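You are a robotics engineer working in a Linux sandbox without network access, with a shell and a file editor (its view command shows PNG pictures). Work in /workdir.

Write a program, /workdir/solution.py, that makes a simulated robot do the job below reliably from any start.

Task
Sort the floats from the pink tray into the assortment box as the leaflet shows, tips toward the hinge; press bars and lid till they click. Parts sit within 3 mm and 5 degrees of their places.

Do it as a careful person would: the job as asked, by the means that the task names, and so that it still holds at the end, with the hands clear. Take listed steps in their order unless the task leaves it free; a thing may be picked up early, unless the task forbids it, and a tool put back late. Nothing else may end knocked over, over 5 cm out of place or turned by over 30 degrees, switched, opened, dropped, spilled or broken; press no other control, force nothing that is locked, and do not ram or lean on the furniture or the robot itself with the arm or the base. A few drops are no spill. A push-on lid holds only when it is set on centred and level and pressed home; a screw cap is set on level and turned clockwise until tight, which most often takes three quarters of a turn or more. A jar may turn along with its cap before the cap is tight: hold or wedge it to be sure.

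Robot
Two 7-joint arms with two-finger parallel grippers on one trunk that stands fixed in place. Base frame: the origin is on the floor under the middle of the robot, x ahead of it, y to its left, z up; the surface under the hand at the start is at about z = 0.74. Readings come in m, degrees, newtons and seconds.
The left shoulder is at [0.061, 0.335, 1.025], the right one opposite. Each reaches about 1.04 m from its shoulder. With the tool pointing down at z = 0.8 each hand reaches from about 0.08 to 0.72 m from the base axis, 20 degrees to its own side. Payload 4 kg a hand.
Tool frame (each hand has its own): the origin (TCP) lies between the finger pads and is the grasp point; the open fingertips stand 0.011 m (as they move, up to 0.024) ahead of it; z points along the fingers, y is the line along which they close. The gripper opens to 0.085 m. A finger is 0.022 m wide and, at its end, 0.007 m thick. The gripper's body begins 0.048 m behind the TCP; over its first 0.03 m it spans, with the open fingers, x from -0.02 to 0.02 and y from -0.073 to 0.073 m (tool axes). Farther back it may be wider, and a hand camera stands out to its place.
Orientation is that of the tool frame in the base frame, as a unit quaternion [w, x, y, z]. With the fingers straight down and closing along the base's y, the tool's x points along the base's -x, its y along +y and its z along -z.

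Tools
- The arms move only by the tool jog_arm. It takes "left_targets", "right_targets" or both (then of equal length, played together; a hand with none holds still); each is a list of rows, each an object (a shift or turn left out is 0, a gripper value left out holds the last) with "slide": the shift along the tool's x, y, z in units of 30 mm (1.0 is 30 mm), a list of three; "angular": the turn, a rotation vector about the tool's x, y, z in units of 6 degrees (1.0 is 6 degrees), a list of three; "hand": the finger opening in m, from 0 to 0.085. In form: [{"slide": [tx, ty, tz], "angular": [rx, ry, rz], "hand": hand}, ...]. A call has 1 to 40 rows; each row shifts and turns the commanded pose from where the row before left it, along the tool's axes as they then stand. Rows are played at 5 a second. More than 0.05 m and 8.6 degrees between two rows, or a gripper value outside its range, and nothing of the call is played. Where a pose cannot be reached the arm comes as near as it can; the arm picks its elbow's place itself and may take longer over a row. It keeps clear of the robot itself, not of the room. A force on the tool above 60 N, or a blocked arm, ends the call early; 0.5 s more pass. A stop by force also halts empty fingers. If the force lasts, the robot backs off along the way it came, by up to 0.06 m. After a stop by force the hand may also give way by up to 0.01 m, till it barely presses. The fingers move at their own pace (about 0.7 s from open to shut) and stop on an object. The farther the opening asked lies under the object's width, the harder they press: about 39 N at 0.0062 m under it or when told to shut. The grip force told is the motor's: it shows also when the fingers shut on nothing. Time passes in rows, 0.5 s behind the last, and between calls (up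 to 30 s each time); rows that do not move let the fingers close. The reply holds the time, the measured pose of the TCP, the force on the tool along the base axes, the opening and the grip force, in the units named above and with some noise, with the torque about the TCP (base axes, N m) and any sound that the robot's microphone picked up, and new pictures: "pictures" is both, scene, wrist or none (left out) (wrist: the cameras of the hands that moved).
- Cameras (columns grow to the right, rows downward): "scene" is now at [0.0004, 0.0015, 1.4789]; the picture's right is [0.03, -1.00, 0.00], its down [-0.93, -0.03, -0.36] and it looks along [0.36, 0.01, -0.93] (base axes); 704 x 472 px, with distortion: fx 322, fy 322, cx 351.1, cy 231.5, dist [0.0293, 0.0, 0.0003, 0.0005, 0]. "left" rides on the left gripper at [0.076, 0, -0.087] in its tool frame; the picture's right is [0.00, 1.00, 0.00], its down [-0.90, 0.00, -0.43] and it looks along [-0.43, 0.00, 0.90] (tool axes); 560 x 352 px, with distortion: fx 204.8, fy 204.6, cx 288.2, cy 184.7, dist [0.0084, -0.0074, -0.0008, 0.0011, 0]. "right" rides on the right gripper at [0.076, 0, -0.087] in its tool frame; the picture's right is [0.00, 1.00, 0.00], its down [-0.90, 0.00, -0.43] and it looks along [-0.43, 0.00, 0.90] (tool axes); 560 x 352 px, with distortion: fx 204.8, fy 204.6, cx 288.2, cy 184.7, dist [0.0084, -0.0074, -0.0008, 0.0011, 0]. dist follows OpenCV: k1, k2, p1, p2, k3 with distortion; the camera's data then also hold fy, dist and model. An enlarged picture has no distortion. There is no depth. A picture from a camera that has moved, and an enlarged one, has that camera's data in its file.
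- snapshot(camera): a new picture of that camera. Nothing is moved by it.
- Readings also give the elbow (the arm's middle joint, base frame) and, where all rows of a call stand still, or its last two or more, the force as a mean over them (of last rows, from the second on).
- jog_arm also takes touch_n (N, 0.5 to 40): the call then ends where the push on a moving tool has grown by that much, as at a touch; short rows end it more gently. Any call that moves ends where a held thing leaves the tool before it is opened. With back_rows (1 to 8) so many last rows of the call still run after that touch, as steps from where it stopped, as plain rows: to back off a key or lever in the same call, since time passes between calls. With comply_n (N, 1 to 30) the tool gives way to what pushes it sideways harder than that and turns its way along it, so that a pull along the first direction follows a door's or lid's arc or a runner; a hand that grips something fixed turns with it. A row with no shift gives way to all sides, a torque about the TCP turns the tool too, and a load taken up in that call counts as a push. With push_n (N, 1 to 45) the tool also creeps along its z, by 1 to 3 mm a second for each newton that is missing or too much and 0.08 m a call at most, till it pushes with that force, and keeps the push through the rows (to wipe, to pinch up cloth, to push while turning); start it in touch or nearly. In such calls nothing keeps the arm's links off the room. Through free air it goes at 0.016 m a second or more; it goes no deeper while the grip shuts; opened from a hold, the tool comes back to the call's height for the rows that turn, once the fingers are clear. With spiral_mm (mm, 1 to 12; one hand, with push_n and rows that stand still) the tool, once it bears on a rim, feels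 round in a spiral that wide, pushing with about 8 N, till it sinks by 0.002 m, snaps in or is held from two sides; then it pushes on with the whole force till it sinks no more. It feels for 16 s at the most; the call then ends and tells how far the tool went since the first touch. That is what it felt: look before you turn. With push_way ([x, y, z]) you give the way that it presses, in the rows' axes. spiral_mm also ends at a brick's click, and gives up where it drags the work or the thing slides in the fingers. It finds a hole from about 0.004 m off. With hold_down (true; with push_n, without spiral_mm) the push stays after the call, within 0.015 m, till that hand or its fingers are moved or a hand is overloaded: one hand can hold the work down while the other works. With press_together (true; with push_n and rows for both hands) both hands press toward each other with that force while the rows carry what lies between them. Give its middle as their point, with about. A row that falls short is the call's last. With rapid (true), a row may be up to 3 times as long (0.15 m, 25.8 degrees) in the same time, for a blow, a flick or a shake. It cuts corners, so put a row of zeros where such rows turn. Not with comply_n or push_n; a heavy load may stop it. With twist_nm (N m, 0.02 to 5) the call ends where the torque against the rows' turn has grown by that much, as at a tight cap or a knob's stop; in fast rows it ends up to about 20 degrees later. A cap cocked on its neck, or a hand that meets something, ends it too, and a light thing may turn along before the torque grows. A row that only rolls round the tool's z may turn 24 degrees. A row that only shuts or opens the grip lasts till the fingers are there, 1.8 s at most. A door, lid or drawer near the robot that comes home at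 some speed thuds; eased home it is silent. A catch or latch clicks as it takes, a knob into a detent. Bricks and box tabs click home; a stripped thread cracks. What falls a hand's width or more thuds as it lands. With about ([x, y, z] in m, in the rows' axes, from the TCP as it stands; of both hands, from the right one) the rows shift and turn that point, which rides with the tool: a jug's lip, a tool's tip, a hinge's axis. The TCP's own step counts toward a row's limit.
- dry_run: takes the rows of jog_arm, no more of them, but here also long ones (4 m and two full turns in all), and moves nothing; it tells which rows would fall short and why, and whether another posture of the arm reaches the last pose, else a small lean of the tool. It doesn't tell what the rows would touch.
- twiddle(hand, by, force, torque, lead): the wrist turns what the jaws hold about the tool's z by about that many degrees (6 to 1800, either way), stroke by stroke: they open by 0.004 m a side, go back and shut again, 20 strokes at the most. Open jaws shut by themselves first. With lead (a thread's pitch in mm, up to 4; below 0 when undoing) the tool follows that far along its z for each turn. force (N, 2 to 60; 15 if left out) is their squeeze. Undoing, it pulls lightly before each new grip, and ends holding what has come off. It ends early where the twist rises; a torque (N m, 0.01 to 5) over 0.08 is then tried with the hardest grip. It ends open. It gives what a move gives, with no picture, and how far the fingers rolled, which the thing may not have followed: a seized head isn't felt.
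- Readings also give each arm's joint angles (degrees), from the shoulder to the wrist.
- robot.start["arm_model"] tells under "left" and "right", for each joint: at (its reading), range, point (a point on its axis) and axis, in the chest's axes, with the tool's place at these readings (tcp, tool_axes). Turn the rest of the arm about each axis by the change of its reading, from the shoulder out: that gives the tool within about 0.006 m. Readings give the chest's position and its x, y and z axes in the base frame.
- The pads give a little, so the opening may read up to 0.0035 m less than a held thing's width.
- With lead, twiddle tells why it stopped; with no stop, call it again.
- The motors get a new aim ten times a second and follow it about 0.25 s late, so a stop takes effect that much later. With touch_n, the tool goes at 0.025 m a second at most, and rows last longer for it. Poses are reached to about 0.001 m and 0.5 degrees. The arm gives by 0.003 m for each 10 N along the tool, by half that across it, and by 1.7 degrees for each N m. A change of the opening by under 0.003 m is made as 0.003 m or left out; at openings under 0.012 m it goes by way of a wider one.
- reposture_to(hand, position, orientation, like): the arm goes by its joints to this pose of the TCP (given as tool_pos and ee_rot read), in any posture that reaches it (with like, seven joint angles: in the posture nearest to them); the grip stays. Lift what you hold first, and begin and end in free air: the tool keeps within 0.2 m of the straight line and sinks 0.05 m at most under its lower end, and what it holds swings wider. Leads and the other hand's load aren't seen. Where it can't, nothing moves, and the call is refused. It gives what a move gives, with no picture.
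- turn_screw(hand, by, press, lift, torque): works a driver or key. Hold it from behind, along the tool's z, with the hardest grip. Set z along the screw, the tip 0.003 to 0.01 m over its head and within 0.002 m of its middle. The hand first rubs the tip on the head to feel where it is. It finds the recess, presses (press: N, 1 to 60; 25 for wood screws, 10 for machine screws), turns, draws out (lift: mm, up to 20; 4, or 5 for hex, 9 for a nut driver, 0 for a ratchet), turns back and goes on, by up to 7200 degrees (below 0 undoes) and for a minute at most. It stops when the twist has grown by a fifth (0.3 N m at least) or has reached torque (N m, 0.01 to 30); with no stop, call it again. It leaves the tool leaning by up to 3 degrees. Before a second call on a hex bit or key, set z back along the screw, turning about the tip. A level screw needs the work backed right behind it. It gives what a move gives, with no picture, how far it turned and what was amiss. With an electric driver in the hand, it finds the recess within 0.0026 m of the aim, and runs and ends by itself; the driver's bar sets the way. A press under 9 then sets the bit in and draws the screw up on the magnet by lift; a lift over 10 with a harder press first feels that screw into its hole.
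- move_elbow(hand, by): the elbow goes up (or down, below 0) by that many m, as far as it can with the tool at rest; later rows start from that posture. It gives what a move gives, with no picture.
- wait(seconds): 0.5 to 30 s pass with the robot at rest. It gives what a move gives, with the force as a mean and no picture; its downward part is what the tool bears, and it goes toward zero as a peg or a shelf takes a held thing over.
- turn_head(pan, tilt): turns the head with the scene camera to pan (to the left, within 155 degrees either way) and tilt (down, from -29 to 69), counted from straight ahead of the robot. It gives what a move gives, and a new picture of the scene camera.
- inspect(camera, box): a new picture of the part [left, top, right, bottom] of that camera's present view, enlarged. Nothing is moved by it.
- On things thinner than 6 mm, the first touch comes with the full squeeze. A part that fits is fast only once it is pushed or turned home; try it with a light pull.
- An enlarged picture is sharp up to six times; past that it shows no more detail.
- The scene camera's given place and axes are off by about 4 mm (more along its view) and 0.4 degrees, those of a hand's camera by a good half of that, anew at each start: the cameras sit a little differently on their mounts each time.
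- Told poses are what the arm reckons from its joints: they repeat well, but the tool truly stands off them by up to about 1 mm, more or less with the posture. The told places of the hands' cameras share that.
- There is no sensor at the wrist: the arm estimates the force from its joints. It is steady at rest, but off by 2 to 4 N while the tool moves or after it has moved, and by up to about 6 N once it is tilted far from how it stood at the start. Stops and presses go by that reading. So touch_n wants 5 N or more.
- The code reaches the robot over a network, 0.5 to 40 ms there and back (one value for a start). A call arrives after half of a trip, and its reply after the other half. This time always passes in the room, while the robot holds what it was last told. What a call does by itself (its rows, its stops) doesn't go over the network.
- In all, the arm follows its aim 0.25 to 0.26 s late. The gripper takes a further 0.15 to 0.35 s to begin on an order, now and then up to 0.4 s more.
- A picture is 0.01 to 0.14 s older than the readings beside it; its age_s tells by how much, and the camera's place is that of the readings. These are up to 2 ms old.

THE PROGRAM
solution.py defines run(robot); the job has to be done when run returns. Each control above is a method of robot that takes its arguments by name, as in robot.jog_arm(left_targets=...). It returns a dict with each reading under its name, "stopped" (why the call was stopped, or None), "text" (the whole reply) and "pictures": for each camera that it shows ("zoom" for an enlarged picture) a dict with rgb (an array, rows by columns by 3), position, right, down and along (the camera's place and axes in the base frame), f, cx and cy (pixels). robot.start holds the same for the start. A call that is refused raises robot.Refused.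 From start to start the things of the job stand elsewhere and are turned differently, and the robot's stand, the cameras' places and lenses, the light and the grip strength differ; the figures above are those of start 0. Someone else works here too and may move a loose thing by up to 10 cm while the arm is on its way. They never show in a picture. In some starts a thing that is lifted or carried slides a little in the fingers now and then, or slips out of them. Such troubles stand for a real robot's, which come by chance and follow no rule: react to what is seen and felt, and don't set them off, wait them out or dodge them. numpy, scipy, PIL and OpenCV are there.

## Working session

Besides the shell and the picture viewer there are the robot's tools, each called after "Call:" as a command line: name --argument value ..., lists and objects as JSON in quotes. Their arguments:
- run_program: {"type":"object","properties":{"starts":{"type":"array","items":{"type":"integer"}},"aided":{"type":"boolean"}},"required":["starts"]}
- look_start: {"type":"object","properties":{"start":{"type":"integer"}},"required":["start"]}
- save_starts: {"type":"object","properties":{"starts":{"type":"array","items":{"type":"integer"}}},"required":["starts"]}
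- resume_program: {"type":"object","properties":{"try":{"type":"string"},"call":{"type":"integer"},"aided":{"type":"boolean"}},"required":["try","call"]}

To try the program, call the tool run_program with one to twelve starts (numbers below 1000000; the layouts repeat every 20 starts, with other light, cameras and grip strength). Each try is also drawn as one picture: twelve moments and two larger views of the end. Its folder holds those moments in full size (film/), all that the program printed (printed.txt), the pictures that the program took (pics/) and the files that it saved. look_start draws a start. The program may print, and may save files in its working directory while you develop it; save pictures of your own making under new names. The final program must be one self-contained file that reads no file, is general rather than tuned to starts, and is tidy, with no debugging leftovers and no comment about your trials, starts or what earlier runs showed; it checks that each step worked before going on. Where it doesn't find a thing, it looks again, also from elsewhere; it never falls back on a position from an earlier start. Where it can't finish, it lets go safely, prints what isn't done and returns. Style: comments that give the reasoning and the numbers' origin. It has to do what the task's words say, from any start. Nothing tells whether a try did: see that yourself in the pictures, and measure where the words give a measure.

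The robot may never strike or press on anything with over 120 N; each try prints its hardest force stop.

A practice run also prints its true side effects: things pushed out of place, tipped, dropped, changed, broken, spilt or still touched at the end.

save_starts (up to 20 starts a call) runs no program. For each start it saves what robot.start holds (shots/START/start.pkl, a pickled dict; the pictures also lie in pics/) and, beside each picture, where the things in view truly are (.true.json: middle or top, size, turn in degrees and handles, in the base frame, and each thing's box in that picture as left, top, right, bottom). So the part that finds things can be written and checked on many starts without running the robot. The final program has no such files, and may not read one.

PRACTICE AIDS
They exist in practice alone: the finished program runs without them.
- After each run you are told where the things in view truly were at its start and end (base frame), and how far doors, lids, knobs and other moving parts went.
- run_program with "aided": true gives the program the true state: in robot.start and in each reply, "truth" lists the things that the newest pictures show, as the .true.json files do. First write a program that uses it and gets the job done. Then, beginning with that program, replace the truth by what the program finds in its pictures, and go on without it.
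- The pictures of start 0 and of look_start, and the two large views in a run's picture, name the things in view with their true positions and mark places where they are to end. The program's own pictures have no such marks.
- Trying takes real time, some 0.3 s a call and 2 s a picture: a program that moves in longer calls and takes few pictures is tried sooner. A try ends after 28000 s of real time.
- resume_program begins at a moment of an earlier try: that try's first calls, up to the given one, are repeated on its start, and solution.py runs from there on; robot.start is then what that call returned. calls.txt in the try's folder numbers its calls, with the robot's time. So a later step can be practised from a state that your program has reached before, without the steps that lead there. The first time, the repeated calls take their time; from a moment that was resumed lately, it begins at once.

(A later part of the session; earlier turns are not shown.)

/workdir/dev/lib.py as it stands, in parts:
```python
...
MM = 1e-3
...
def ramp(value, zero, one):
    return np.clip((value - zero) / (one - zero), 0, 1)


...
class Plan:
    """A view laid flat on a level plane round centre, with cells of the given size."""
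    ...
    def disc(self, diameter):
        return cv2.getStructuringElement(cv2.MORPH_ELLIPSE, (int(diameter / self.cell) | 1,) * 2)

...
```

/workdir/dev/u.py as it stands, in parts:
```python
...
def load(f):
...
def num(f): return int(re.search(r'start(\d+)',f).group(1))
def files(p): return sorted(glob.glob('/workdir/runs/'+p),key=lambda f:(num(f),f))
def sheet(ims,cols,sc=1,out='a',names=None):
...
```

```bash
cd /workdir && cat src/35_colour.py src/40_parts.py
```

```text
# ---------------------------------------------------------------- finding things by colour

def ramp(value, zero, one):
    return np.clip((value - zero) / (one - zero), 0, 1)


def colours(rgb):
    """How well each pixel fits each named colour, 0 to 1. The bands are wide, as light and cast vary."""
    hue, strength, value = cv2.split(cv2.cvtColor(rgb / 255, cv2.COLOR_RGB2HSV))
    lit = ramp(strength * value, 0.03, 0.08)

    def band(middle, half, least):
        return ramp(np.abs(wrap(hue - middle)), half + 4, half - 4) * ramp(strength, least - 0.08, least + 0.08) * lit

    return {"red": band(6, 19, 0.3), "yellow": band(66, 21, 0.3), "tan": band(34, 22, 0.17),
            "blue": band(224, 16, 0.48), "magenta": band(328, 18, 0.45),
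            "white": ramp(strength, 0.28, 0.16) * ramp(value, 0.45, 0.65),
            "black": ramp(value, 0.48, 0.32) * ramp(strength * value, 0.24, 0.14)}


class Plan:
    """A view laid flat on a level plane round centre, with cells of the given size."""

    def __init__(self, view, centre, half, cell):
        self.cell, self.origin = cell, centre - (*half, 0)
        i, j = np.mgrid[:int(2 * half[0] / cell), :int(2 * half[1] / cell)]
        self.points = self.origin + np.stack([i, j, 0 * i], -1) * cell
        self.rgb = view.sample(self.points)
        self.maps = colours(self.rgb)

    def disc(self, diameter):
        return cv2.getStructuringElement(cv2.MORPH_ELLIPSE, (int(diameter / self.cell) | 1,) * 2)

    def match(self, pattern, yaws, least, apart, most=8):
        """Level poses where a pattern of (x, y, map, weight) scores best; its first point must be in view."""
        xy, weights = np.array([p[:2] for p in pattern]), np.array([p[3] for p in pattern], float)
        weights /= weights[weights > 0].sum()
        pad = int(2 * norm(xy).max() / self.cell) + 2
        maps = {name: np.pad(self.maps[name], pad) for name in {p[2] for p in pattern}}
        rows, columns = np.nonzero(maps[pattern[0][2]] > 0.4)
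        scores = np.zeros((len(yaws), len(rows)), np.float32)
        for score, yaw in zip(scores, yaws):
            steps = np.rint((xy - xy[0]) @ rot(yaw * Z)[:2, :2].T / self.cell).astype(int)
            for (i, j), point, weight in zip(steps, pattern, weights):
                score += weight * maps[point[2]][rows + i, columns + j]
        best, found = scores.max(0), []
        while len(found) < most and best.max(initial=0) > least:
            k = best.argmax()
            anchor = level(self.points[rows[k] - pad, columns[k] - pad], yaws[scores[:, k].argmax()])
            found.append(anchor @ Pose((*-xy[0], 0)))
            best[np.hypot(rows - rows[k], columns - columns[k]) * self.cell < apart] = 0
        return found


# ---------------------------------------------------------------- the parts
# Sizes are measured on the parts; each frame sits in the part's middle, x along it, z up when in place.

def cuboid_edges(half, eye):
    """The outer outline of a cuboid seen from eye, and the rim of its top face inside that outline."""
    outer, inner, axes = [], [], np.eye(3)
    for a, b, c in ((0, 1, 2), (1, 0, 2), (2, 0, 1)):
        for i, j in ((-1, -1), (-1, 1), (1, -1), (1, 1)):
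            middle = i * half[b] * axes[b] + j * half[c] * axes[c]
            ends = middle - half[a] * axes[a], middle + half[a] * axes[a]
            sees_b, sees_c = i * eye[b] > half[b], j * eye[c] > half[c]
            if sees_b != sees_c and abs(unit(eye - middle)[a]) < 0.9:
                outer.append(segment(*ends, i * axes[b] + j * axes[c]))
            elif sees_b and sees_c and c == 2 and j == 1:
                inner.append(segment(*ends, i * axes[b]))
    return outer, inner


def blueness(rgb):
    return (rgb[..., 2] - rgb[..., :2].max(-1)) / (rgb.max(-1) + 25) / 0.12


class Divider:
    """A blue strip, 3 mm thick and 27 mm high, notched in the middle to cross the other one."""

    def __init__(self, name, length):
        self.name, self.half = name, np.array([length / 2, 1.5, 13.5]) * MM

    def outlines(self, eye):
        return [(joined(cuboid_edges(self.half, eye)[0]), blueness)]


class Bar:
    """A white keeper bar, 100 by 12 by 12 mm, with a 5 mm hole near each end."""

    name = "keeper bar"
    half = np.array([50, 6, 6]) * MM
    holes = np.array([(-43.75, 0, 6), (43.75, 0, 6)]) * MM

    def outlines(self, eye):
        outer, inner = cuboid_edges(self.half, eye)
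        return [(joined(outer + inner + [hole(c, 2.5 * MM) for c in self.holes]), brightness)]

    def holes_show(self, view, pose):
        """Whether the top face has dark holes: it has none when the bar lies on its side."""
        rims = np.array([hole(c, 1.5 * MM).points for c in self.holes])
        dark = np.percentile(view.sample(pose(rims)).min(-1), 30, axis=1)
        face = np.median(view.sample(pose(rims * (0.85, 1, 1))).min(-1), axis=1)
        return bool(np.any(dark < 0.65 * face))

    def spot(self, view, centre, half):
        """Rough poses: bright things wider than the box's thin rims and narrower than tub or leaflet."""
        plan = Plan(view, centre, half, 1.5 * MM)
        grey = cv2.morphologyEx(plan.rgb.min(-1), cv2.MORPH_OPEN, plan.disc(7 * MM))
        ground = cv2.morphologyEx(grey, cv2.MORPH_OPEN, plan.disc(45 * MM))
        plan.maps["bar"] = ramp(grey - ground, 20, 60) * plan.maps["white"]
        pattern = [(x * MM, y * MM, "bar", weight) for y, weight in ((0, 1), (-3, 1), (3, 1), (-15, -0.7), (15, -0.7))
                   for x in (0, -12, 12, -24, 24, -36, 36)]
        pattern += [(s * x * MM, 0, "bar", -1.5) for x in (46, 52, 58, 64) for s in (-1, 1)]
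        return plan.match(pattern, np.arange(0, 180, 3), 0.55, 0.02)


class Float:
    """A kind of float: a turned body with coloured bands; its x points to the tip."""

    def __init__(self, name, profile, bands, belly, tilt):
        self.name, self.belly, self.tilt = name, belly * MM, tilt
        s, r = np.array(profile, float).T
        self.radius, self.half = r.max() * MM, np.array([s[-1], r.max(), r.max()]) * MM
        run = np.r_[0, np.cumsum(np.hypot(np.diff(s), np.diff(r)))]
        s, r = (np.interp(np.arange(0.4, run[-1], 0.9), run, a) for a in (s, r))
        self.s, self.r = s * MM, r * MM
        self.normal = unit(np.c_[-np.gradient(r), np.gradient(s)])
        self.colour = np.array([next(c for end, c in bands if v < end) for v in s])

    def skin(self, eye):
        """Points on the side that faces eye and just beyond its outline, with their colours and signs."""
        sight = unit(eye)
        facing = unit(sight * (0, 1, 1))
        cosine = -self.normal[:, 0] * sight[0] / (self.normal[:, 1] * (facing @ sight))
        limb, points, names, signs = np.arccos(np.clip(cosine, -1, 1)), [], [], []
        for share, lift, sign in ((0.3, 0, 1), (1, -0.6 * MM, 1), (1, 0.7 * MM, -1), (1, 1.8 * MM, -0.5)):
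            keep = np.abs(cosine) < 1 if share == 1 else cosine < 0.7
            for angle in (share * limb[:, None], -share * limb[:, None]):
                radial = np.cos(angle) * facing + np.sin(angle) * np.cross(X, facing)
                s, r = (np.c_[self.s, self.r] + lift * self.normal).T
                points.append((s[:, None] * X + r[:, None] * radial)[keep])
                names.append(self.colour[keep])
                signs.append(np.full(keep.sum(), sign))
        return np.concatenate(points), np.concatenate(names), np.concatenate(signs)

    def likeness(self, view, poses):
        """For each pose, how well the colours fit inside the outline and end at it: 1 at best."""
        points, names, signs = self.skin(poses[0].inv()(view.pose.p))
        maps = colours(view.sample(np.array([pose(points) for pose in poses])))
        # White and black also occur round a float, in the box and in shadows, so they count inside only.
        signs = np.where(np.isin(names, ("white", "black")), np.maximum(signs, 0), signs)
        return sum(maps[name] @ (signs * (names == name)) for name in set(names)) / (signs > 0).sum()

    def fit(self, views, guess, spread):
        """Climbs from guess to the best likeness; spread as in fit_outline. Returns pose and likeness."""
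        spread, random = np.array(spread, float), np.random.default_rng(0)
        mean, scatter = np.zeros(6), np.eye(6)
        for _ in range(9):
            trials = np.r_[[mean], random.multivariate_normal(mean, scatter, 70)]
            poses = [nudged(guess, trial * spread) for trial in trials]
            scores = np.mean([self.likeness(view, poses) for view in views], 0)
            best = trials[np.argsort(scores - 0.004 * (trials ** 2).sum(1))[-12:]]
            scatter = 0.7 * (best - mean).T @ (best - mean) / len(best) + 0.15 * scatter
            mean = best.mean(0)
        return nudged(guess, mean * spread), scores.max()

    def lying(self, place, floor):
        """Its pose at rest on a floor of that height: on the belly, the tip a little raised."""
        belly = level(place(self.belly * X), place.yaw).at_height(floor + self.radius)
        return belly @ Pose(R=rot(-self.tilt * Y)) @ Pose(-self.belly * X)

    def spot(self, plan):
        order = sorted(range(1, len(self.s) - 1, 3), key=lambda k: abs(self.s[k] - self.belly - 6 * MM))
        pattern = [(self.s[k], side * (share * self.r[k] + out), self.colour[k], weight)
                   for share, out, weight in ((0.55, 0, 1), (1.2, 2.5 * MM, -0.5)) for k in order for side in (-1, 1)
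                   if weight > 0 or self.colour[k] in ("red", "yellow")]
        return plan.match(pattern, np.arange(0, 360, 6), 0.42, 0.012, 12)


# Profile as (place, radius) and bands as (end, colour) in mm; then the belly's place and the tilt at rest.
FLOATS = [
    Float("wooden float", [(-32.6, 0), (-31.5, 2.3), (-29, 3.7), (-22.5, 5.1), (-2.5, 7.3), (2.5, 7.6), (6.5, 7.3),
                           (10, 6), (13, 4.2), (15.3, 1.6), (31.6, 1.6), (32.6, 0)],
          [(-1, "tan"), (5.8, "yellow"), (17.5, "red"), (22.3, "yellow"), (99, "red")], 2.5, 4),
    Float("pink float", [(-32, 0), (-31, 2.3), (-27, 4.3), (-22, 5.6), (-18.5, 6.2), (7, 6.2), (11, 5.4), (14, 3.8),
                         (15.8, 1.6), (31, 1.6), (32, 0)],
          [(-18.7, "black"), (18.2, "red"), (22.2, "yellow"), (99, "red")], -4, 0),
    Float("lime float", [(-25.6, 0), (-24.5, 2.2), (-20, 4.6), (-15, 6), (-10, 6.6), (-5, 6.7), (0, 6.2), (5, 4.9),
                         (8.5, 3), (10, 1.6), (24.6, 1.5), (25.6, 0)],
          [(-15, "white"), (10, "yellow"), (12.7, "white"), (18.7, "yellow"), (99, "red")], -6, 4),
    Float("orange float", [(-23.2, 0), (-22, 1.8), (-16, 5), (-11, 7), (-6, 8.2), (-2.5, 8.5), (2, 7.8), (6, 5.6),
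                           (9, 1.6), (22.2, 1.6), (23.2, 0)],
          [(11.2, "red"), (14.5, "yellow"), (99, "red")], -2.5, 7),
]
LONG, SHORT, BAR = Divider("long divider", 229), Divider("short divider", 169), Bar()


def find_floats(view, centre, half):
    """All floats that lie near the level of centre, as (kind, pose, likeness), best first."""
    plan, found = Plan(view, centre + 7 * MM * Z, half, MM), []
    fits = [(kind, *kind.fit([view], kind.lying(place, centre[2]), (2, 1.5, 0, 0, 0, 4)))
            for kind in FLOATS for place in kind.spot(plan)]
    for kind, pose, score in sorted(fits, key=lambda fit: -fit[2]):
        spine = pose(kind.s[::4, None] * X)
        taken = [np.mean(norm(spine[:, None] - p(k.s[::4, None] * X)).min(1) < 5 * MM) for k, p, _ in found]
        if score > 0.45 and max(taken, default=0) < 0.35:
            found.append((kind, pose, score))
    return found


# ---------------------------------------------------------------- the box
# Its frame lies in the middle of its floor, x along the hinge, y toward it.

FLOOR = TABLE + 2.6 * MM
# The four sections in the order of FLOATS, as the leaflet and the printed labels have them.
SECTIONS = np.array([(-58.25, 43.25, 0), (58.25, 43.25, 0), (-58.25, -43.25, 0), (58.25, -43.25, 0)]) * MM
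LABELS = SECTIONS + 34.3 * MM * Y
LABEL_EDGES = joined([rectangle(centre, 25 * MM, 5.5 * MM) for centre in LABELS])


def spot_box(view, centre, half):
    plan = Plan(view, centre, half, 2 * MM)
    plan.maps = {name: cv2.dilate(m, plan.disc(6 * MM)) for name, m in plan.maps.items()}
    pattern = [(*(label[:2] + np.array([x, y]) * MM), colour, weight)
               for label, colour in zip(LABELS[[2, 0, 1, 3]], ("yellow", "tan", "red", "red"))
               for x, y, weight in [(x, y, 1) for x in (0, -11, 11, -23, 23) for y in (-4, 4)]
               + [(x, y, -1) for x, y in ((-33, 0), (33, 0), (-15, -14), (15, -14), (-15, 14), (15, 14))]]
    return plan.match(pattern, np.arange(0, 360, 2), 0.45, 0.02, 3)
```

```bash
cd /workdir && cat src/50_arm.py dev/hook.py dev/collect.py dev/u.py dev/t4.py dev/t6.py; ls dev runs
```

```text
# ---------------------------------------------------------------- arms

class Trouble(Exception):
    """A step went wrong in a way that a fresh look and another attempt may mend."""


class Arm:
    """One arm: absolute moves on top of jog_arm's relative rows, reach tests and its camera."""

    def __init__(self, robot, side):
        self.robot, self.side, self.reply = robot, side, robot.start
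        model = robot.start["arm_model"][side]
        chest = Pose(robot.start["chest position"], np.array(robot.start["chest axes"]).T)
        self.zero, self.limits = np.array(model["at"]), np.array(model["range"])
        self.pivots, self.axes = chest(model["point"]), np.array(model["axis"]) @ chest.R.T
        self.home = chest @ Pose(model["tcp"], np.array(model["tool_axes"]).T)
        self.aim = self.pose
        self.lens = View(robot.start["pictures"][side])
        self.mount = self.pose.inv() @ self.lens.told
        self.fix = Pose()

    def read(self, name):
        return np.array(self.reply[f"{self.side}_{name}"], float)

    @property
    def pose(self):
        return Pose(self.read("tool_pos"), Rotation.from_quat(np.roll(self.read("ee_rot"), -1)).as_matrix())

    @property
    def width(self):
        return float(self.read("width"))

    def forward(self, joints):
        """Tool pose and Jacobian at these joint readings."""
        link, pivots, axes = Pose(), [], []
        for pivot, axis, turn in zip(self.pivots, self.axes, joints - self.zero):
            pivots.append(link(pivot))
            axes.append(link.R @ axis)
            R = rot(axis * turn)
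            link = link @ Pose(pivot - R @ pivot, R)
        tool = link @ self.home
        return tool, np.vstack([np.cross(axes, tool.p - np.array(pivots)).T, np.array(axes).T])

    def posture(self, pose):
        """Joint angles that reach pose with the elbow straight up (third joint at 0), or None."""
        wrist = pose(self.home.inv()(self.pivots[5]))
        joints = np.array([heading(wrist - self.pivots[0]) * self.axes[0, 2], 40, 0, 80, 0, 60, 0.])
        tool, jacobian = self.forward(joints)
        turn = tool.R.T @ pose.R
        joints[6] = heading([turn[0, 0] + turn[1, 1], turn[1, 0] - turn[0, 1]]) * (jacobian[3:, 6] @ tool.R[:, 2])
        for _ in range(30):
            tool, jacobian = self.forward(joints)
            error = np.r_[pose.p - tool.p, np.radians(rotvec(pose.R @ tool.R.T))]
            if np.abs(error).max() < 0.5 * MM:
                return wrap(joints)
            jacobian[:, 2] = 0
            step = np.degrees(np.linalg.solve(jacobian.T @ jacobian + 1e-4 * np.eye(7), jacobian.T @ error))
            joints += step * min(1, 25 / np.abs(step).max())
        return None

    def slack(self, pose):
        """Degrees left to the nearest joint limit at pose; negative if out of reach.

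        The last joint is left out: a small swing of the elbow bridges the 10 degrees it lacks.
        """
        joints = self.posture(pose)
        if joints is None:
            return -90
        return np.minimum(joints - self.limits[:, 0], self.limits[:, 1] - joints)[:6].min()

    def spin_to(self, start, goal):
        """The turn about the vertical from start to goal that keeps the last joint off its stops."""
        turn = goal.R @ start.R.T
        short = heading([turn[0, 0] + turn[1, 1], turn[1, 0] - turn[0, 1]])
        here, there = self.posture(start), self.posture(goal)
        if there is None:
            return short
        actual = self.read("joint angles")
        here = actual if here is None else here
        now = actual[6] + wrap(here[6] - actual[6])
        swing = (there[0] - here[0]) * self.axes[0, 2]
        sign = -np.sign(self.axes[6] @ self.home.R[:, 2])

        def cost(spin):
            guess = now + sign * (spin - swing)
            return max(abs(guess + wrap(there[6] - guess)), 182) + abs(spin) / 1000

        return min((short, short - 360, short + 360), key=cost)

    @staticmethod
    def line(start, goal, step=0.04, spin=None):
        """Poses on the way from start to goal, at most step and 8 degrees apart (a row allows 8.6)."""
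        spin = spin or 0
        rest = rotvec(start.R.T @ rot(-spin * Z) @ goal.R)
        count = int(max(norm(goal.p - start.p) / step, (abs(spin) + norm(rest)) / 8)) + 1
        return [Pose(start.p + t * (goal.p - start.p), rot(t * spin * Z) @ start.R @ rot(t * rest))
                for t in np.linspace(0, 1, count + 1)[1:]]

    def jog(self, rows, **options):
        self.reply = self.robot.jog_arm(**{f"{self.side}_targets": rows}, **options)
        return self.reply["stopped"]

    def follow(self, poses, opening=None, **options):
        """Plays the poses as rows; returns why that was stopped, or None."""
        for first in range(0, len(poses), 40):
            rows = []
            for pose in poses[first:first + 40]:
                step = self.aim.inv() @ pose
                rows.append({"slide": (step.p / 0.03).tolist(), "angular": (rotvec(step.R) / 6).tolist()})
                self.aim = pose
            if opening is not None:
                rows[0]["hand"] = float(opening)
            stopped = self.jog(rows, **options)
            if stopped:
                self.aim = self.pose
                return stopped
        return None

    def move(self, goal, step=0.04, **options):
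        return self.follow(self.line(self.aim, goal, step), **options)

    def grip(self, opening):
        self.jog([{"hand": float(opening)}])
        return self.width

    def rest(self):
        """Stands still for a moment, so that a picture (up to 0.14 s old) matches the readings."""
        self.jog([{}])

    def look(self, points):
        """An enlarged picture of the points by this hand's camera."""
        window = self.lens.window(points, self.pose @ self.mount)
        return View(self.robot.inspect(camera=self.side, box=window)["pictures"]["zoom"], self.fix)


import pickle as _pk
_n=[0]
def dump(name,view,**kw):
    _n[0]+=1
    d=dict(rgb=view.rgb.astype(np.uint8),told=(view.told.p,view.told.R),pose=(view.pose.p,view.pose.R),focal=view.focal,centre=view.centre)
    for k,v in kw.items(): d[k]=('P',v.p,v.R) if isinstance(v,Pose) else v
    _pk.dump(d,open(name+'.pkl','wb'))

def run(robot):
    L,R=Arm(robot,'left'),Arm(robot,'right')
    def go(a,g,**kw):
        s=a.follow(a.line(a.aim,g,0.045,a.spin_to(a.aim,g)),**kw); a.rest()
        print(a.side,np.round(g.p,3),round(g.yaw),s,np.round((a.pose.p-g.p)/MM,1),np.round(rotvec(a.pose.R@g.R.T),2),a.read('joint angles'),round(a.slack(g)))
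    for a,s in ((L,1),(R,-1)):
        go(a,level([0.33,s*0.46,1.08],-s*120)@Pose(R=DOWN))
    r=robot.turn_head(pan=0,tilt=60)
    truth=r['truth']
    sc=View(r['pictures']['scene'])
    for n,(y0,y1) in enumerate(((0.1,0.62),(-0.26,0.26),(-0.62,-0.1))):
        w=sc.window(np.array([[x,y,TABLE] for x in (0.2,0.78) for y in (y0,y1)]),sc.pose)
        dump('scene%d'%n,View(robot.inspect(camera='scene',box=w)['pictures']['zoom']),truth=truth)
    t=[t for t in truth if t['name']=='assortment box'][0]
    box=level([*t['centre'][:2],0.7425],t['yaw'])
    fl=np.array([t['centre'] for t in truth if 'float' in t['name']]); c=(fl.max(0)+fl.min(0))/2
    def cal(a,tag):
        dump(tag,a.look(a.pose(corners(0.014,0.056,(-0.03,0.014)))),tool=a.pose,width=a.width,mount=a.mount)
    def boxviews(a):
        for n,(yaw,pitch) in enumerate(((-90,0),(0,0),(90,0),(180,0),(-90,15))):
            g=box@level([0,0,0.22],yaw)@Pose(R=rot(-pitch*Y)@DOWN)
            if a.slack(g)<3: continue
            go(a,g)
            dump('%sbox%d'%(a.side,n),a.look(box(corners(0.115,0.09))),tool=a.pose,box=box)
            if n==0: cal(a,a.side+'cal1')
    full=int(abs(robot.start['pictures']['scene']['f'])*10)%3==0
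    go(L,level([c[0],c[1],1.0],-90)@Pose(R=DOWN))
    cal(L,'leftcal0')
    go(L,level([c[0],c[1]-0.04,1.0],90)@Pose(R=DOWN))
    dump('tray',L.look(c+corners(0.14,0.12)),tool=L.pose)
    for n in range(4):
        dump('tray%d'%n,L.look(c+corners(0.065,0.055)[n]+corners(0.075,0.06)),tool=L.pose)
    if full: boxviews(L)
    go(L,level([0.33,0.46,1.08],90)@Pose(R=DOWN))
    d=[t for t in truth if t['name']=='short divider'][0]['centre']
    go(R,level([d[0],d[1]-0.1,1.0],-90)@Pose(R=DOWN))
    cal(R,'rightcal0')
    dump('rack',R.look(np.array([d[0],d[1]-0.13,0.75])+corners(0.22,0.2)),tool=R.pose)
    go(R,level([d[0]+0.03,d[1]+0.02,0.97],180)@Pose(R=DOWN))
    dump('div',R.look(np.array([d[0],d[1]+0.02,0.775])+corners(0.125,0.04)),tool=R.pose)
    if full: boxviews(R)
    print(' '*2500)
import sys;sys.tracebacklimit=-3 if 0 else 3
import sys,pickle,glob,re,time
sys.path.insert(0,'/workdir/dev')
from lib import *
np.set_printoptions(suppress=True,precision=2,linewidth=170)
def load(f):
    d=pickle.load(open(f,'rb')); v=View.__new__(View)
    v.rgb=d.pop('rgb').astype(np.float32); v.told=Pose(*d.pop('told')); v.pose=Pose(*d.pop('pose')); v.size=np.array(v.rgb.shape[1::-1])
    for k,x in d.items(): setattr(v,k,Pose(*x[1:]) if isinstance(x,tuple) and len(x)==3 and isinstance(x[0],str) and x[0]=='P' else x)
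    if '/007_' in f:
        v.centre=v.centre-0.5
        if hasattr(v,'tool'):
            v.mount=Pose(np.array([75.75,0,-87])*MM,rot([-19.99,-19.99,88.36])); v.tool=Pose(v.tool.p,v.told.R@v.mount.R.T); v.told=v.pose=v.tool@v.mount
    return v
def num(f): return int(re.search(r'start(\d+)',f).group(1))
def files(p): return sorted(glob.glob('/workdir/runs/'+p),key=lambda f:(num(f),f))
def sheet(ims,cols,sc=1,out='a',names=None):
    ims=[np.clip(i,0,255).astype(np.uint8) for i in ims]; ims=[np.dstack([i]*3) if i.ndim==2 else i for i in ims]
    h=max(i.shape[0] for i in ims);w=max(i.shape[1] for i in ims);o=[]
    for n,i in enumerate(ims):
        c=np.zeros((h,w,3),np.uint8);c[:i.shape[0],:i.shape[1]]=i
        c=cv2.resize(c,None,fx=sc,fy=sc,interpolation=cv2.INTER_CUBIC if sc>1 else cv2.INTER_AREA)
        if names: cv2.putText(c,str(names[n]),(3,13),0,0.5,(0,255,255),1)
        o.append(c)
    while len(o)%cols:o.append(o[0]*0)
    cv2.imwrite('/workdir/pics/%s.png'%out,np.vstack([np.hstack(o[r:r+cols]) for r in range(0,len(o),cols)])[...,::-1])
def draw(im,v,pts,col=(0,255,0),closed=True,dots=False):
    q=np.round(np.clip(v.project(pts),-5000,5000)*16).astype(np.int32)
    if dots:
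        for a in q: cv2.circle(im,tuple(int(k) for k in a),12,col,-1,cv2.LINE_AA,4)
    else: cv2.polylines(im,[q],closed,col,1,cv2.LINE_AA,4)
from u import *
he=pickle.load(open('he.pkl','rb'))
def fingers(x,z,y0,w=42.6):
    return joined([s for sg in (-1,1) for s in (segment(np.array([x,y0+sg*w,-24])*MM,np.array([x,y0+sg*w,z-3])*MM,-X,.1*MM),segment(np.array([x+3,y0+sg*w,z])*MM,np.array([8,y0+sg*w,z])*MM,Z,.1*MM))])
for (h,d),x in he.items():
  for n in (0,1):
    v=load(f'../runs/{d}/{h}cal{n}.pkl'); v.pose=v.told@nudged(Pose(),x); tool=v.told@v.mount.inv()
    O=fingers(-11,12.3,0)
    p,s=fit_outline([v],tool,lambda e:[(O,darkness)],[3,3,3,.01,.01,.01],[5,3,1.5,.7,.4])
    p2,s2=fit_outline([v],tool,lambda e:[(O,darkness)],[3,3,3,.3,.3,.3],[5,3,1.5,.7,.4])
    g,q,nn=find_edges(v,p2,O,darkness,.4*MM)
    print(h,d,'%.2f %.2f'%(s,s2),(tool.inv()@p).p/MM,(tool.inv()@p2).p/MM,rotvec((tool.inv()@p2).R),g.reshape(4,-1).sum(1),(v.tool.inv()@tool).p/MM)
from u import *
ims=[];E=[]
for f in files('007*/scene1.pkl'):
    v=load(f); tr=v.truth; t0=time.time()
    c=spot_box(v,np.array([.45,0,FLOOR]),(.3,.4))
    p,s=fit_outline([v],c[0],lambda e:[(LABEL_EDGES,colourfulness)],[5,5,.3,.01,.01,3],[4,2,1])
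    msg='%d box n%d %s %.1f sh %.2f'%(num(f),len(c),(p.p-tr[0]['centre'])[:2]/MM,wrap(p.yaw-tr[0]['yaw']),s)
    v2=load(f.replace('scene1','scene2')); b=BAR.spot(v2,np.array([.45,-.35,.752]),(.35,.35))
    r=[fit_outline([v2],g,BAR.outlines,[6,4,3,.1,3,4],[7,4,2,1]) for g in b]
    msg+=' bars '+' '.join('%.2f%s'%(s,'h' if BAR.holes_show(v2,p) else '-') for p,s in r)
    for nm in ('scene0','tray'):
        v=load(f.replace('scene1',nm)); fl=find_floats(v,np.array([.45,.33,.744]),(.3,.25)); ok=0;e=[]
        for k,p,s in fl:
            t=min(tr,key=lambda t:norm(p.p-t['centre']))
            if t['name']=='big '+k.name and abs(wrap(p.yaw-t['yaw']))<10 and norm(p.p-t['centre'])<.02: ok+=1; e.append([*((p.p-t['centre'])[:2]/MM),wrap(p.yaw-t['yaw']),s])
            else: print('   bad',nm,k.name,p.p,round(s,2))
        e=np.array(e); msg+=' | %d/%d sd %s min %.2f'%(ok,len(fl),e[:,:3].std(0),e[:,3].min())
    print(msg,'%.1fs'%(time.time()-t0))
dev:
ba.py
base.py
collect.py
good.pkl
he.pkl
hook.py
lib.py
mo.py
stitch.py
t1.py
t2.py
t3.py
t4.py
t5.py
t6.py
u.py
vis.py

runs:
002_start1
003_start6
004_start6
005_start0
006_start11
007_start0
007_start1
007_start10
007_start13
007_start14
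007_start15
007_start19
007_start2
007_start3
007_start4
007_start7
007_start8
```

Call:
look_start --start 0

```text
t: 0.0
left_tool_pos: [0.4378, 0.4654, 1.0888]
left_ee_rot: [0.0, -0.001, 1.0, 0.0]
left_contact_force: [0.0, 0.0, 0.0]
left_ft_torque: [0.0, 0.0, 0.0]
left_width: 0.0853
left_finger_force: 0.0
left_joint angles: [7.6, 13.2, 35.7, 85.6, -7.7, 83.7, -151.9]
left_elbow: [0.1591, 0.3231, 1.434]
right_tool_pos: [0.3767, -0.0049, 1.0698]
right_ee_rot: [0.001, 0.0, 1.0, 0.001]
right_contact_force: [0.0, 0.0, 0.0]
right_ft_torque: [0.0, 0.0, 0.0]
right_width: 0.0853
right_finger_force: 0.1
right_joint angles: [45.1, 19.7, -0.7, 77.9, 0.3, 82.3, 134.1]
right_elbow: [0.1641, -0.233, 1.4211]
chest position: [0.0, -0.0, 1.0248]
chest axes: [[1.0, 0.0, 0.0], [0.0, 1.0, 0.0], [0.0, 0.0, 1.0]]
head pan, tilt: [1.6, 68.7]
pictures: runs/008_start0/pics/000_scene.png, runs/008_start0/pics/000_right.png, runs/008_start0/pics/000_left.png
```

```bash
cd /workdir/dev && cat > t7.py <<'EOF'
from u import *
ims=[load(f).rgb for f in files('007*/scene2.pkl')]
sheet(ims,3,0.9,'a',[num(f) for f in files('007*/scene2.pkl')])
ims=[load(f).rgb for f in files('007*/div.pkl')]
sheet(ims,3,1,'b',[num(f) for f in files('007*/div.pkl')])
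EOF
python3 t7.py
```

```text
(no output)
```

View /workdir/runs/008_start0/pics/000_scene.png

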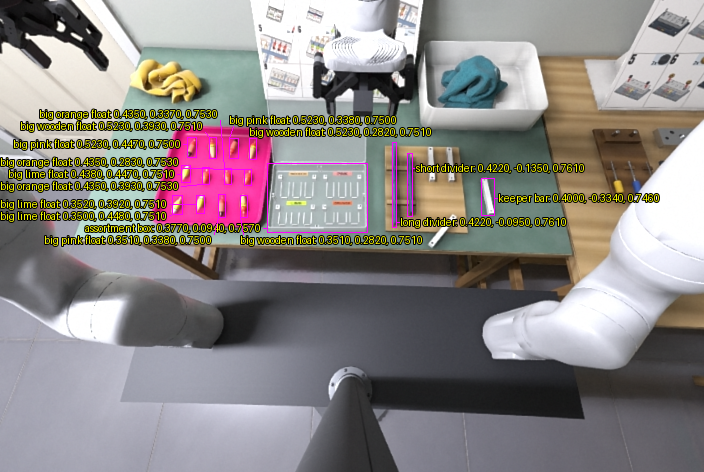

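View /workdir/pics/a.png

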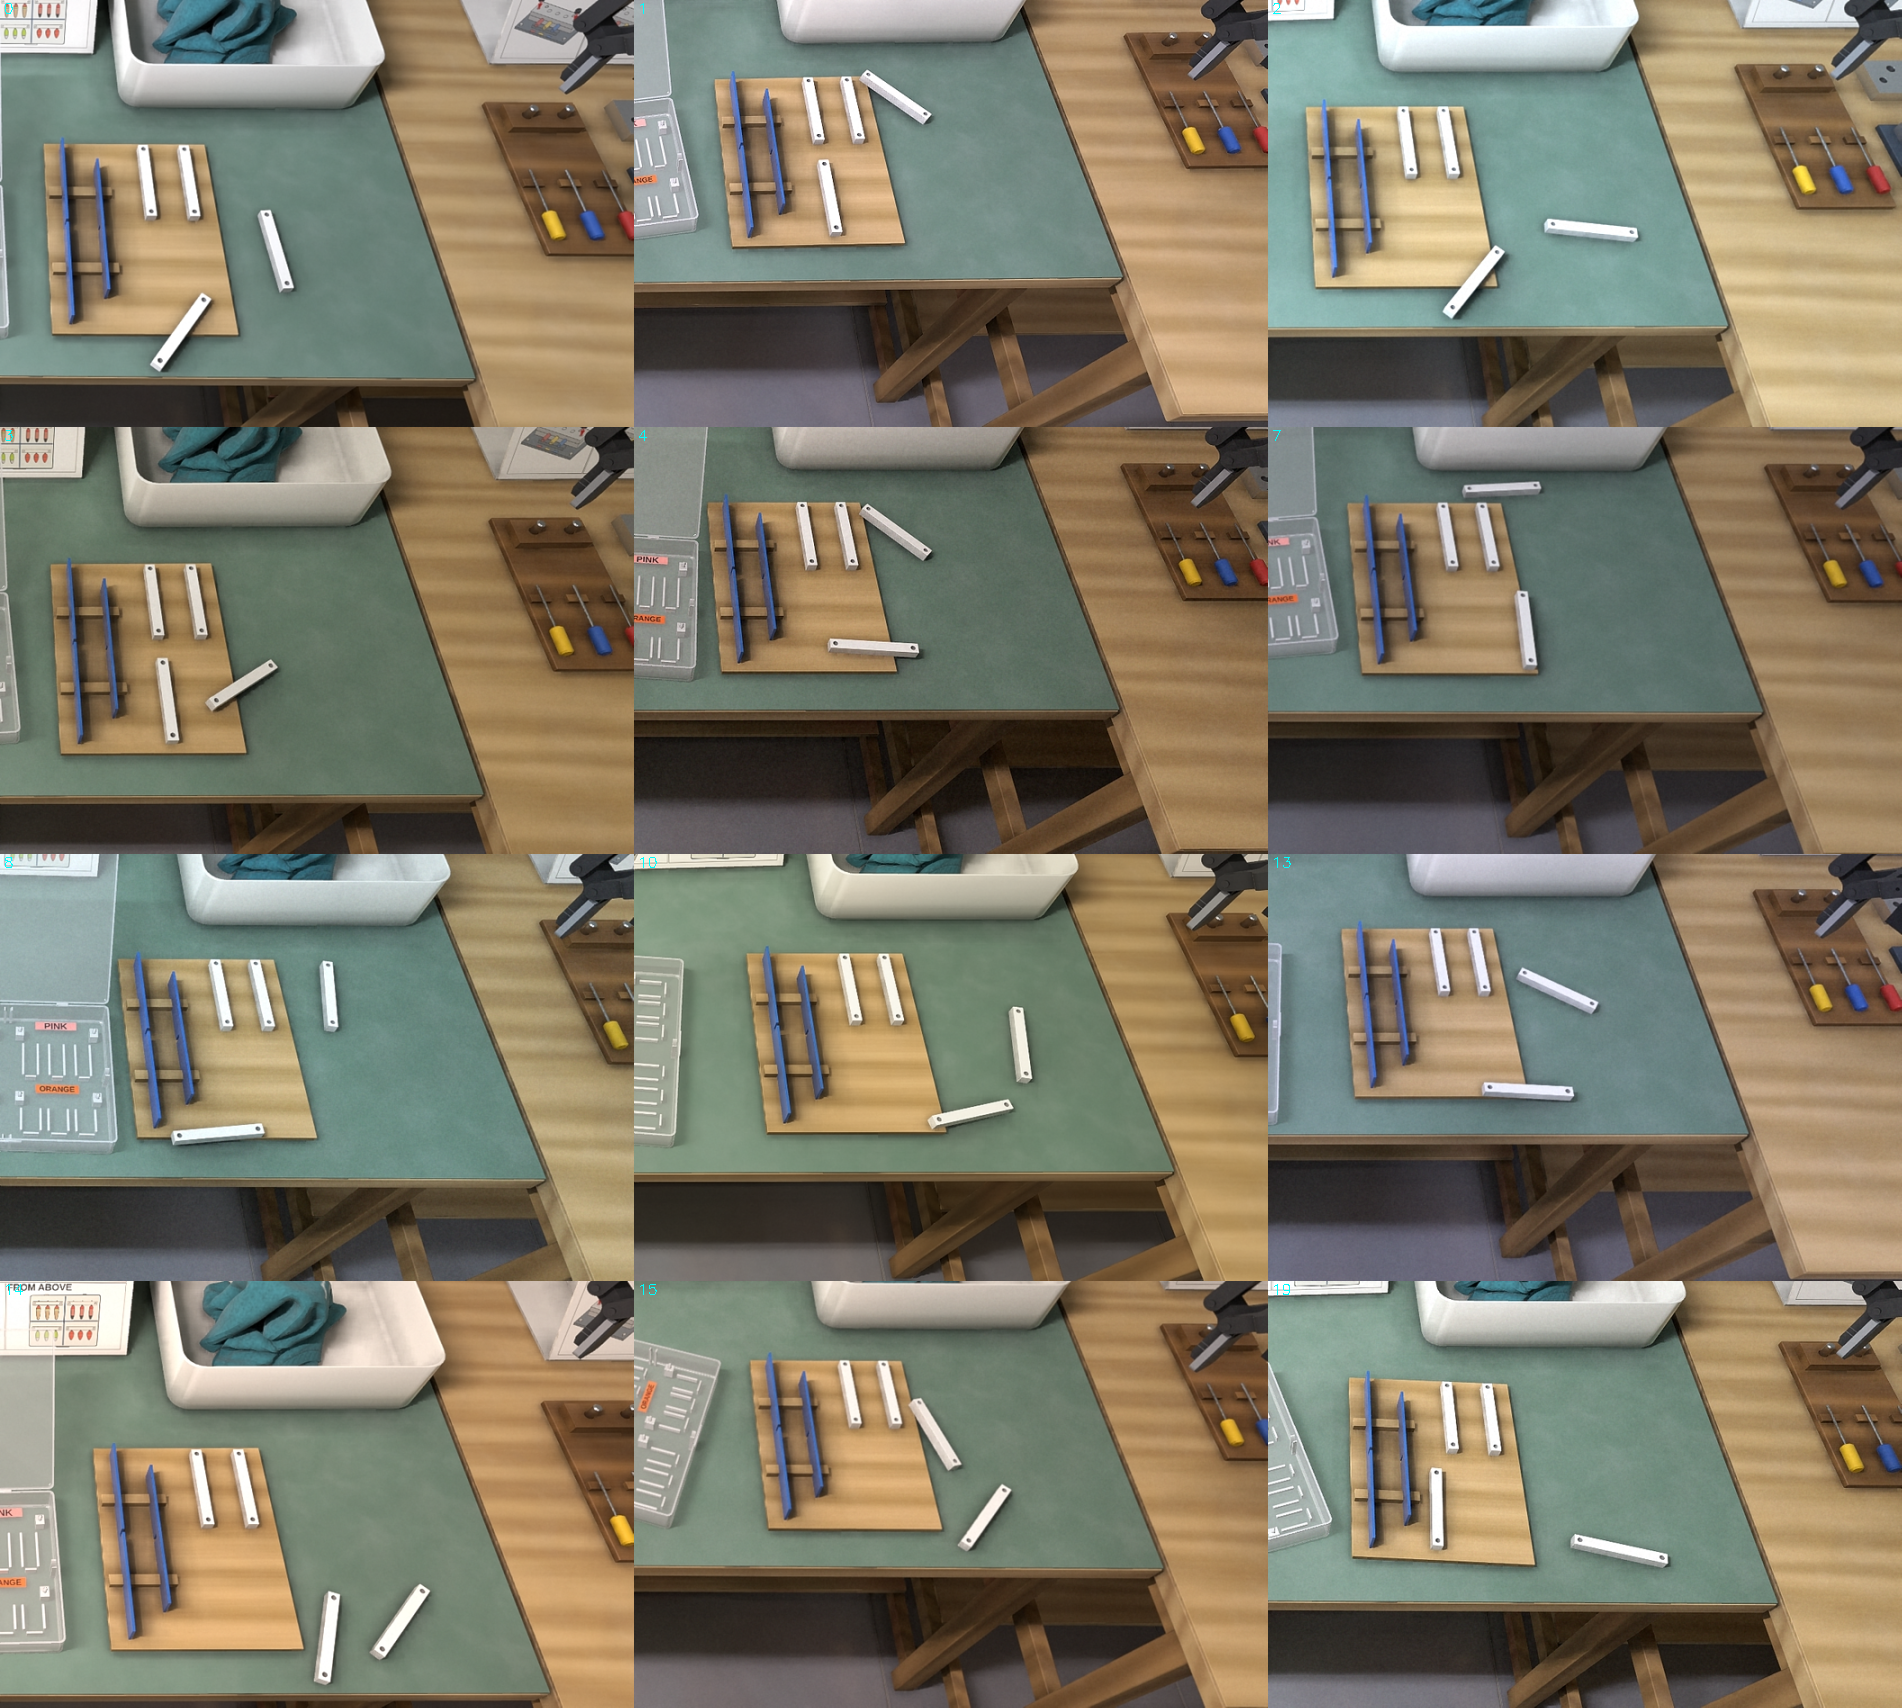

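View /workdir/pics/b.png

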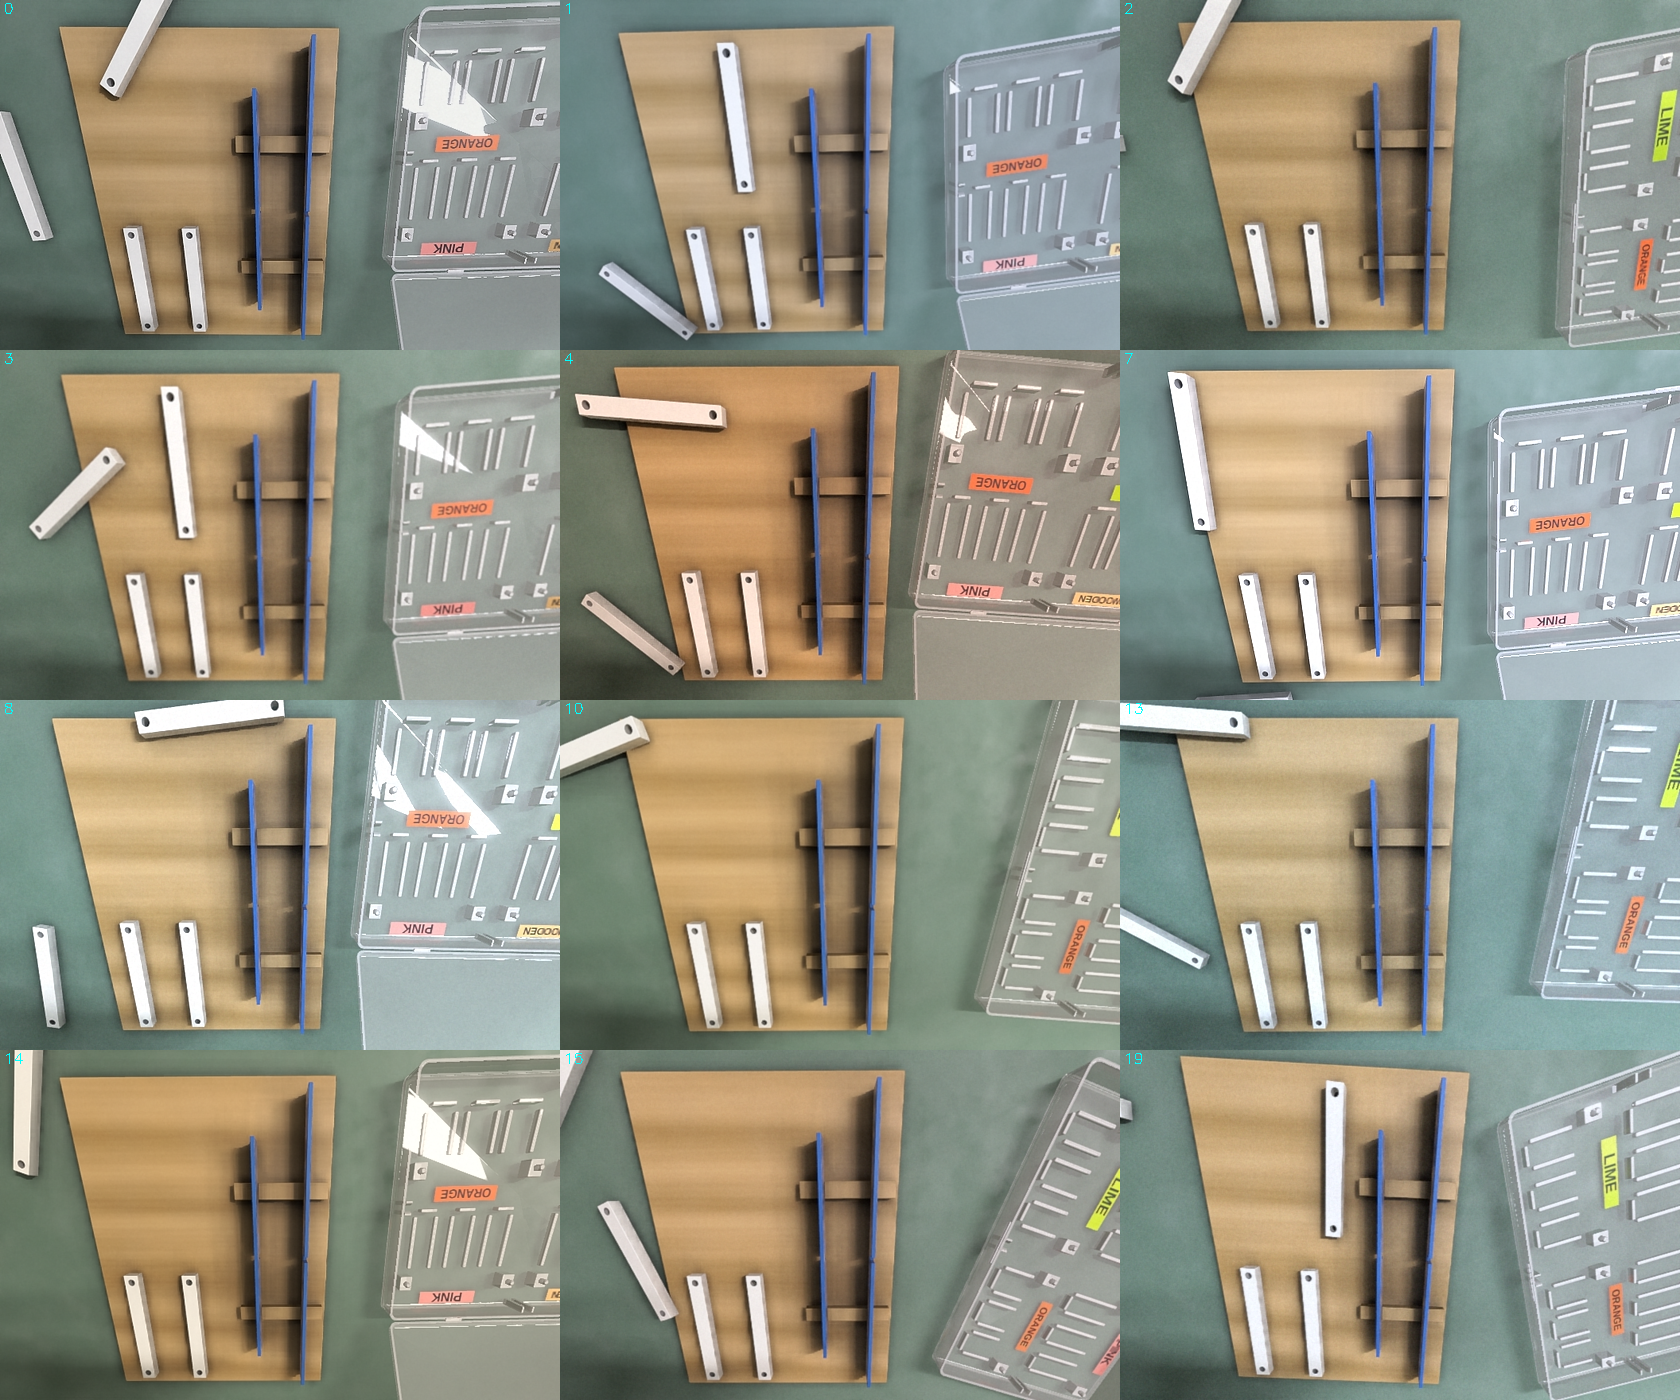

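```bash
cd /workdir/dev && cat > t7.py <<'EOF'
from u import *
ims=[]
fs=files('007*/scene2.pkl')
for f in fs:
    v=load(f); plan=Plan(v,np.array([.45,-.35,.752]),(.35,.35),1.5*MM)
    grey = cv2.morphologyEx(plan.rgb.min(-1), cv2.MORPH_OPEN, plan.disc(7 * MM))
    ground = cv2.morphologyEx(grey, cv2.MORPH_OPEN, plan.disc(45 * MM))
    m=np.dstack([ramp(grey - ground, 20, 60),plan.maps['white'],ramp(grey - ground, 20, 60)*plan.maps['white']])*255
    if num(f) in (2,8,15,19,0,13): ims.append(m[::-1,::-1])
sheet(ims,3,1,'a')
EOF
python3 t7.py
```

```text
(no output)
```

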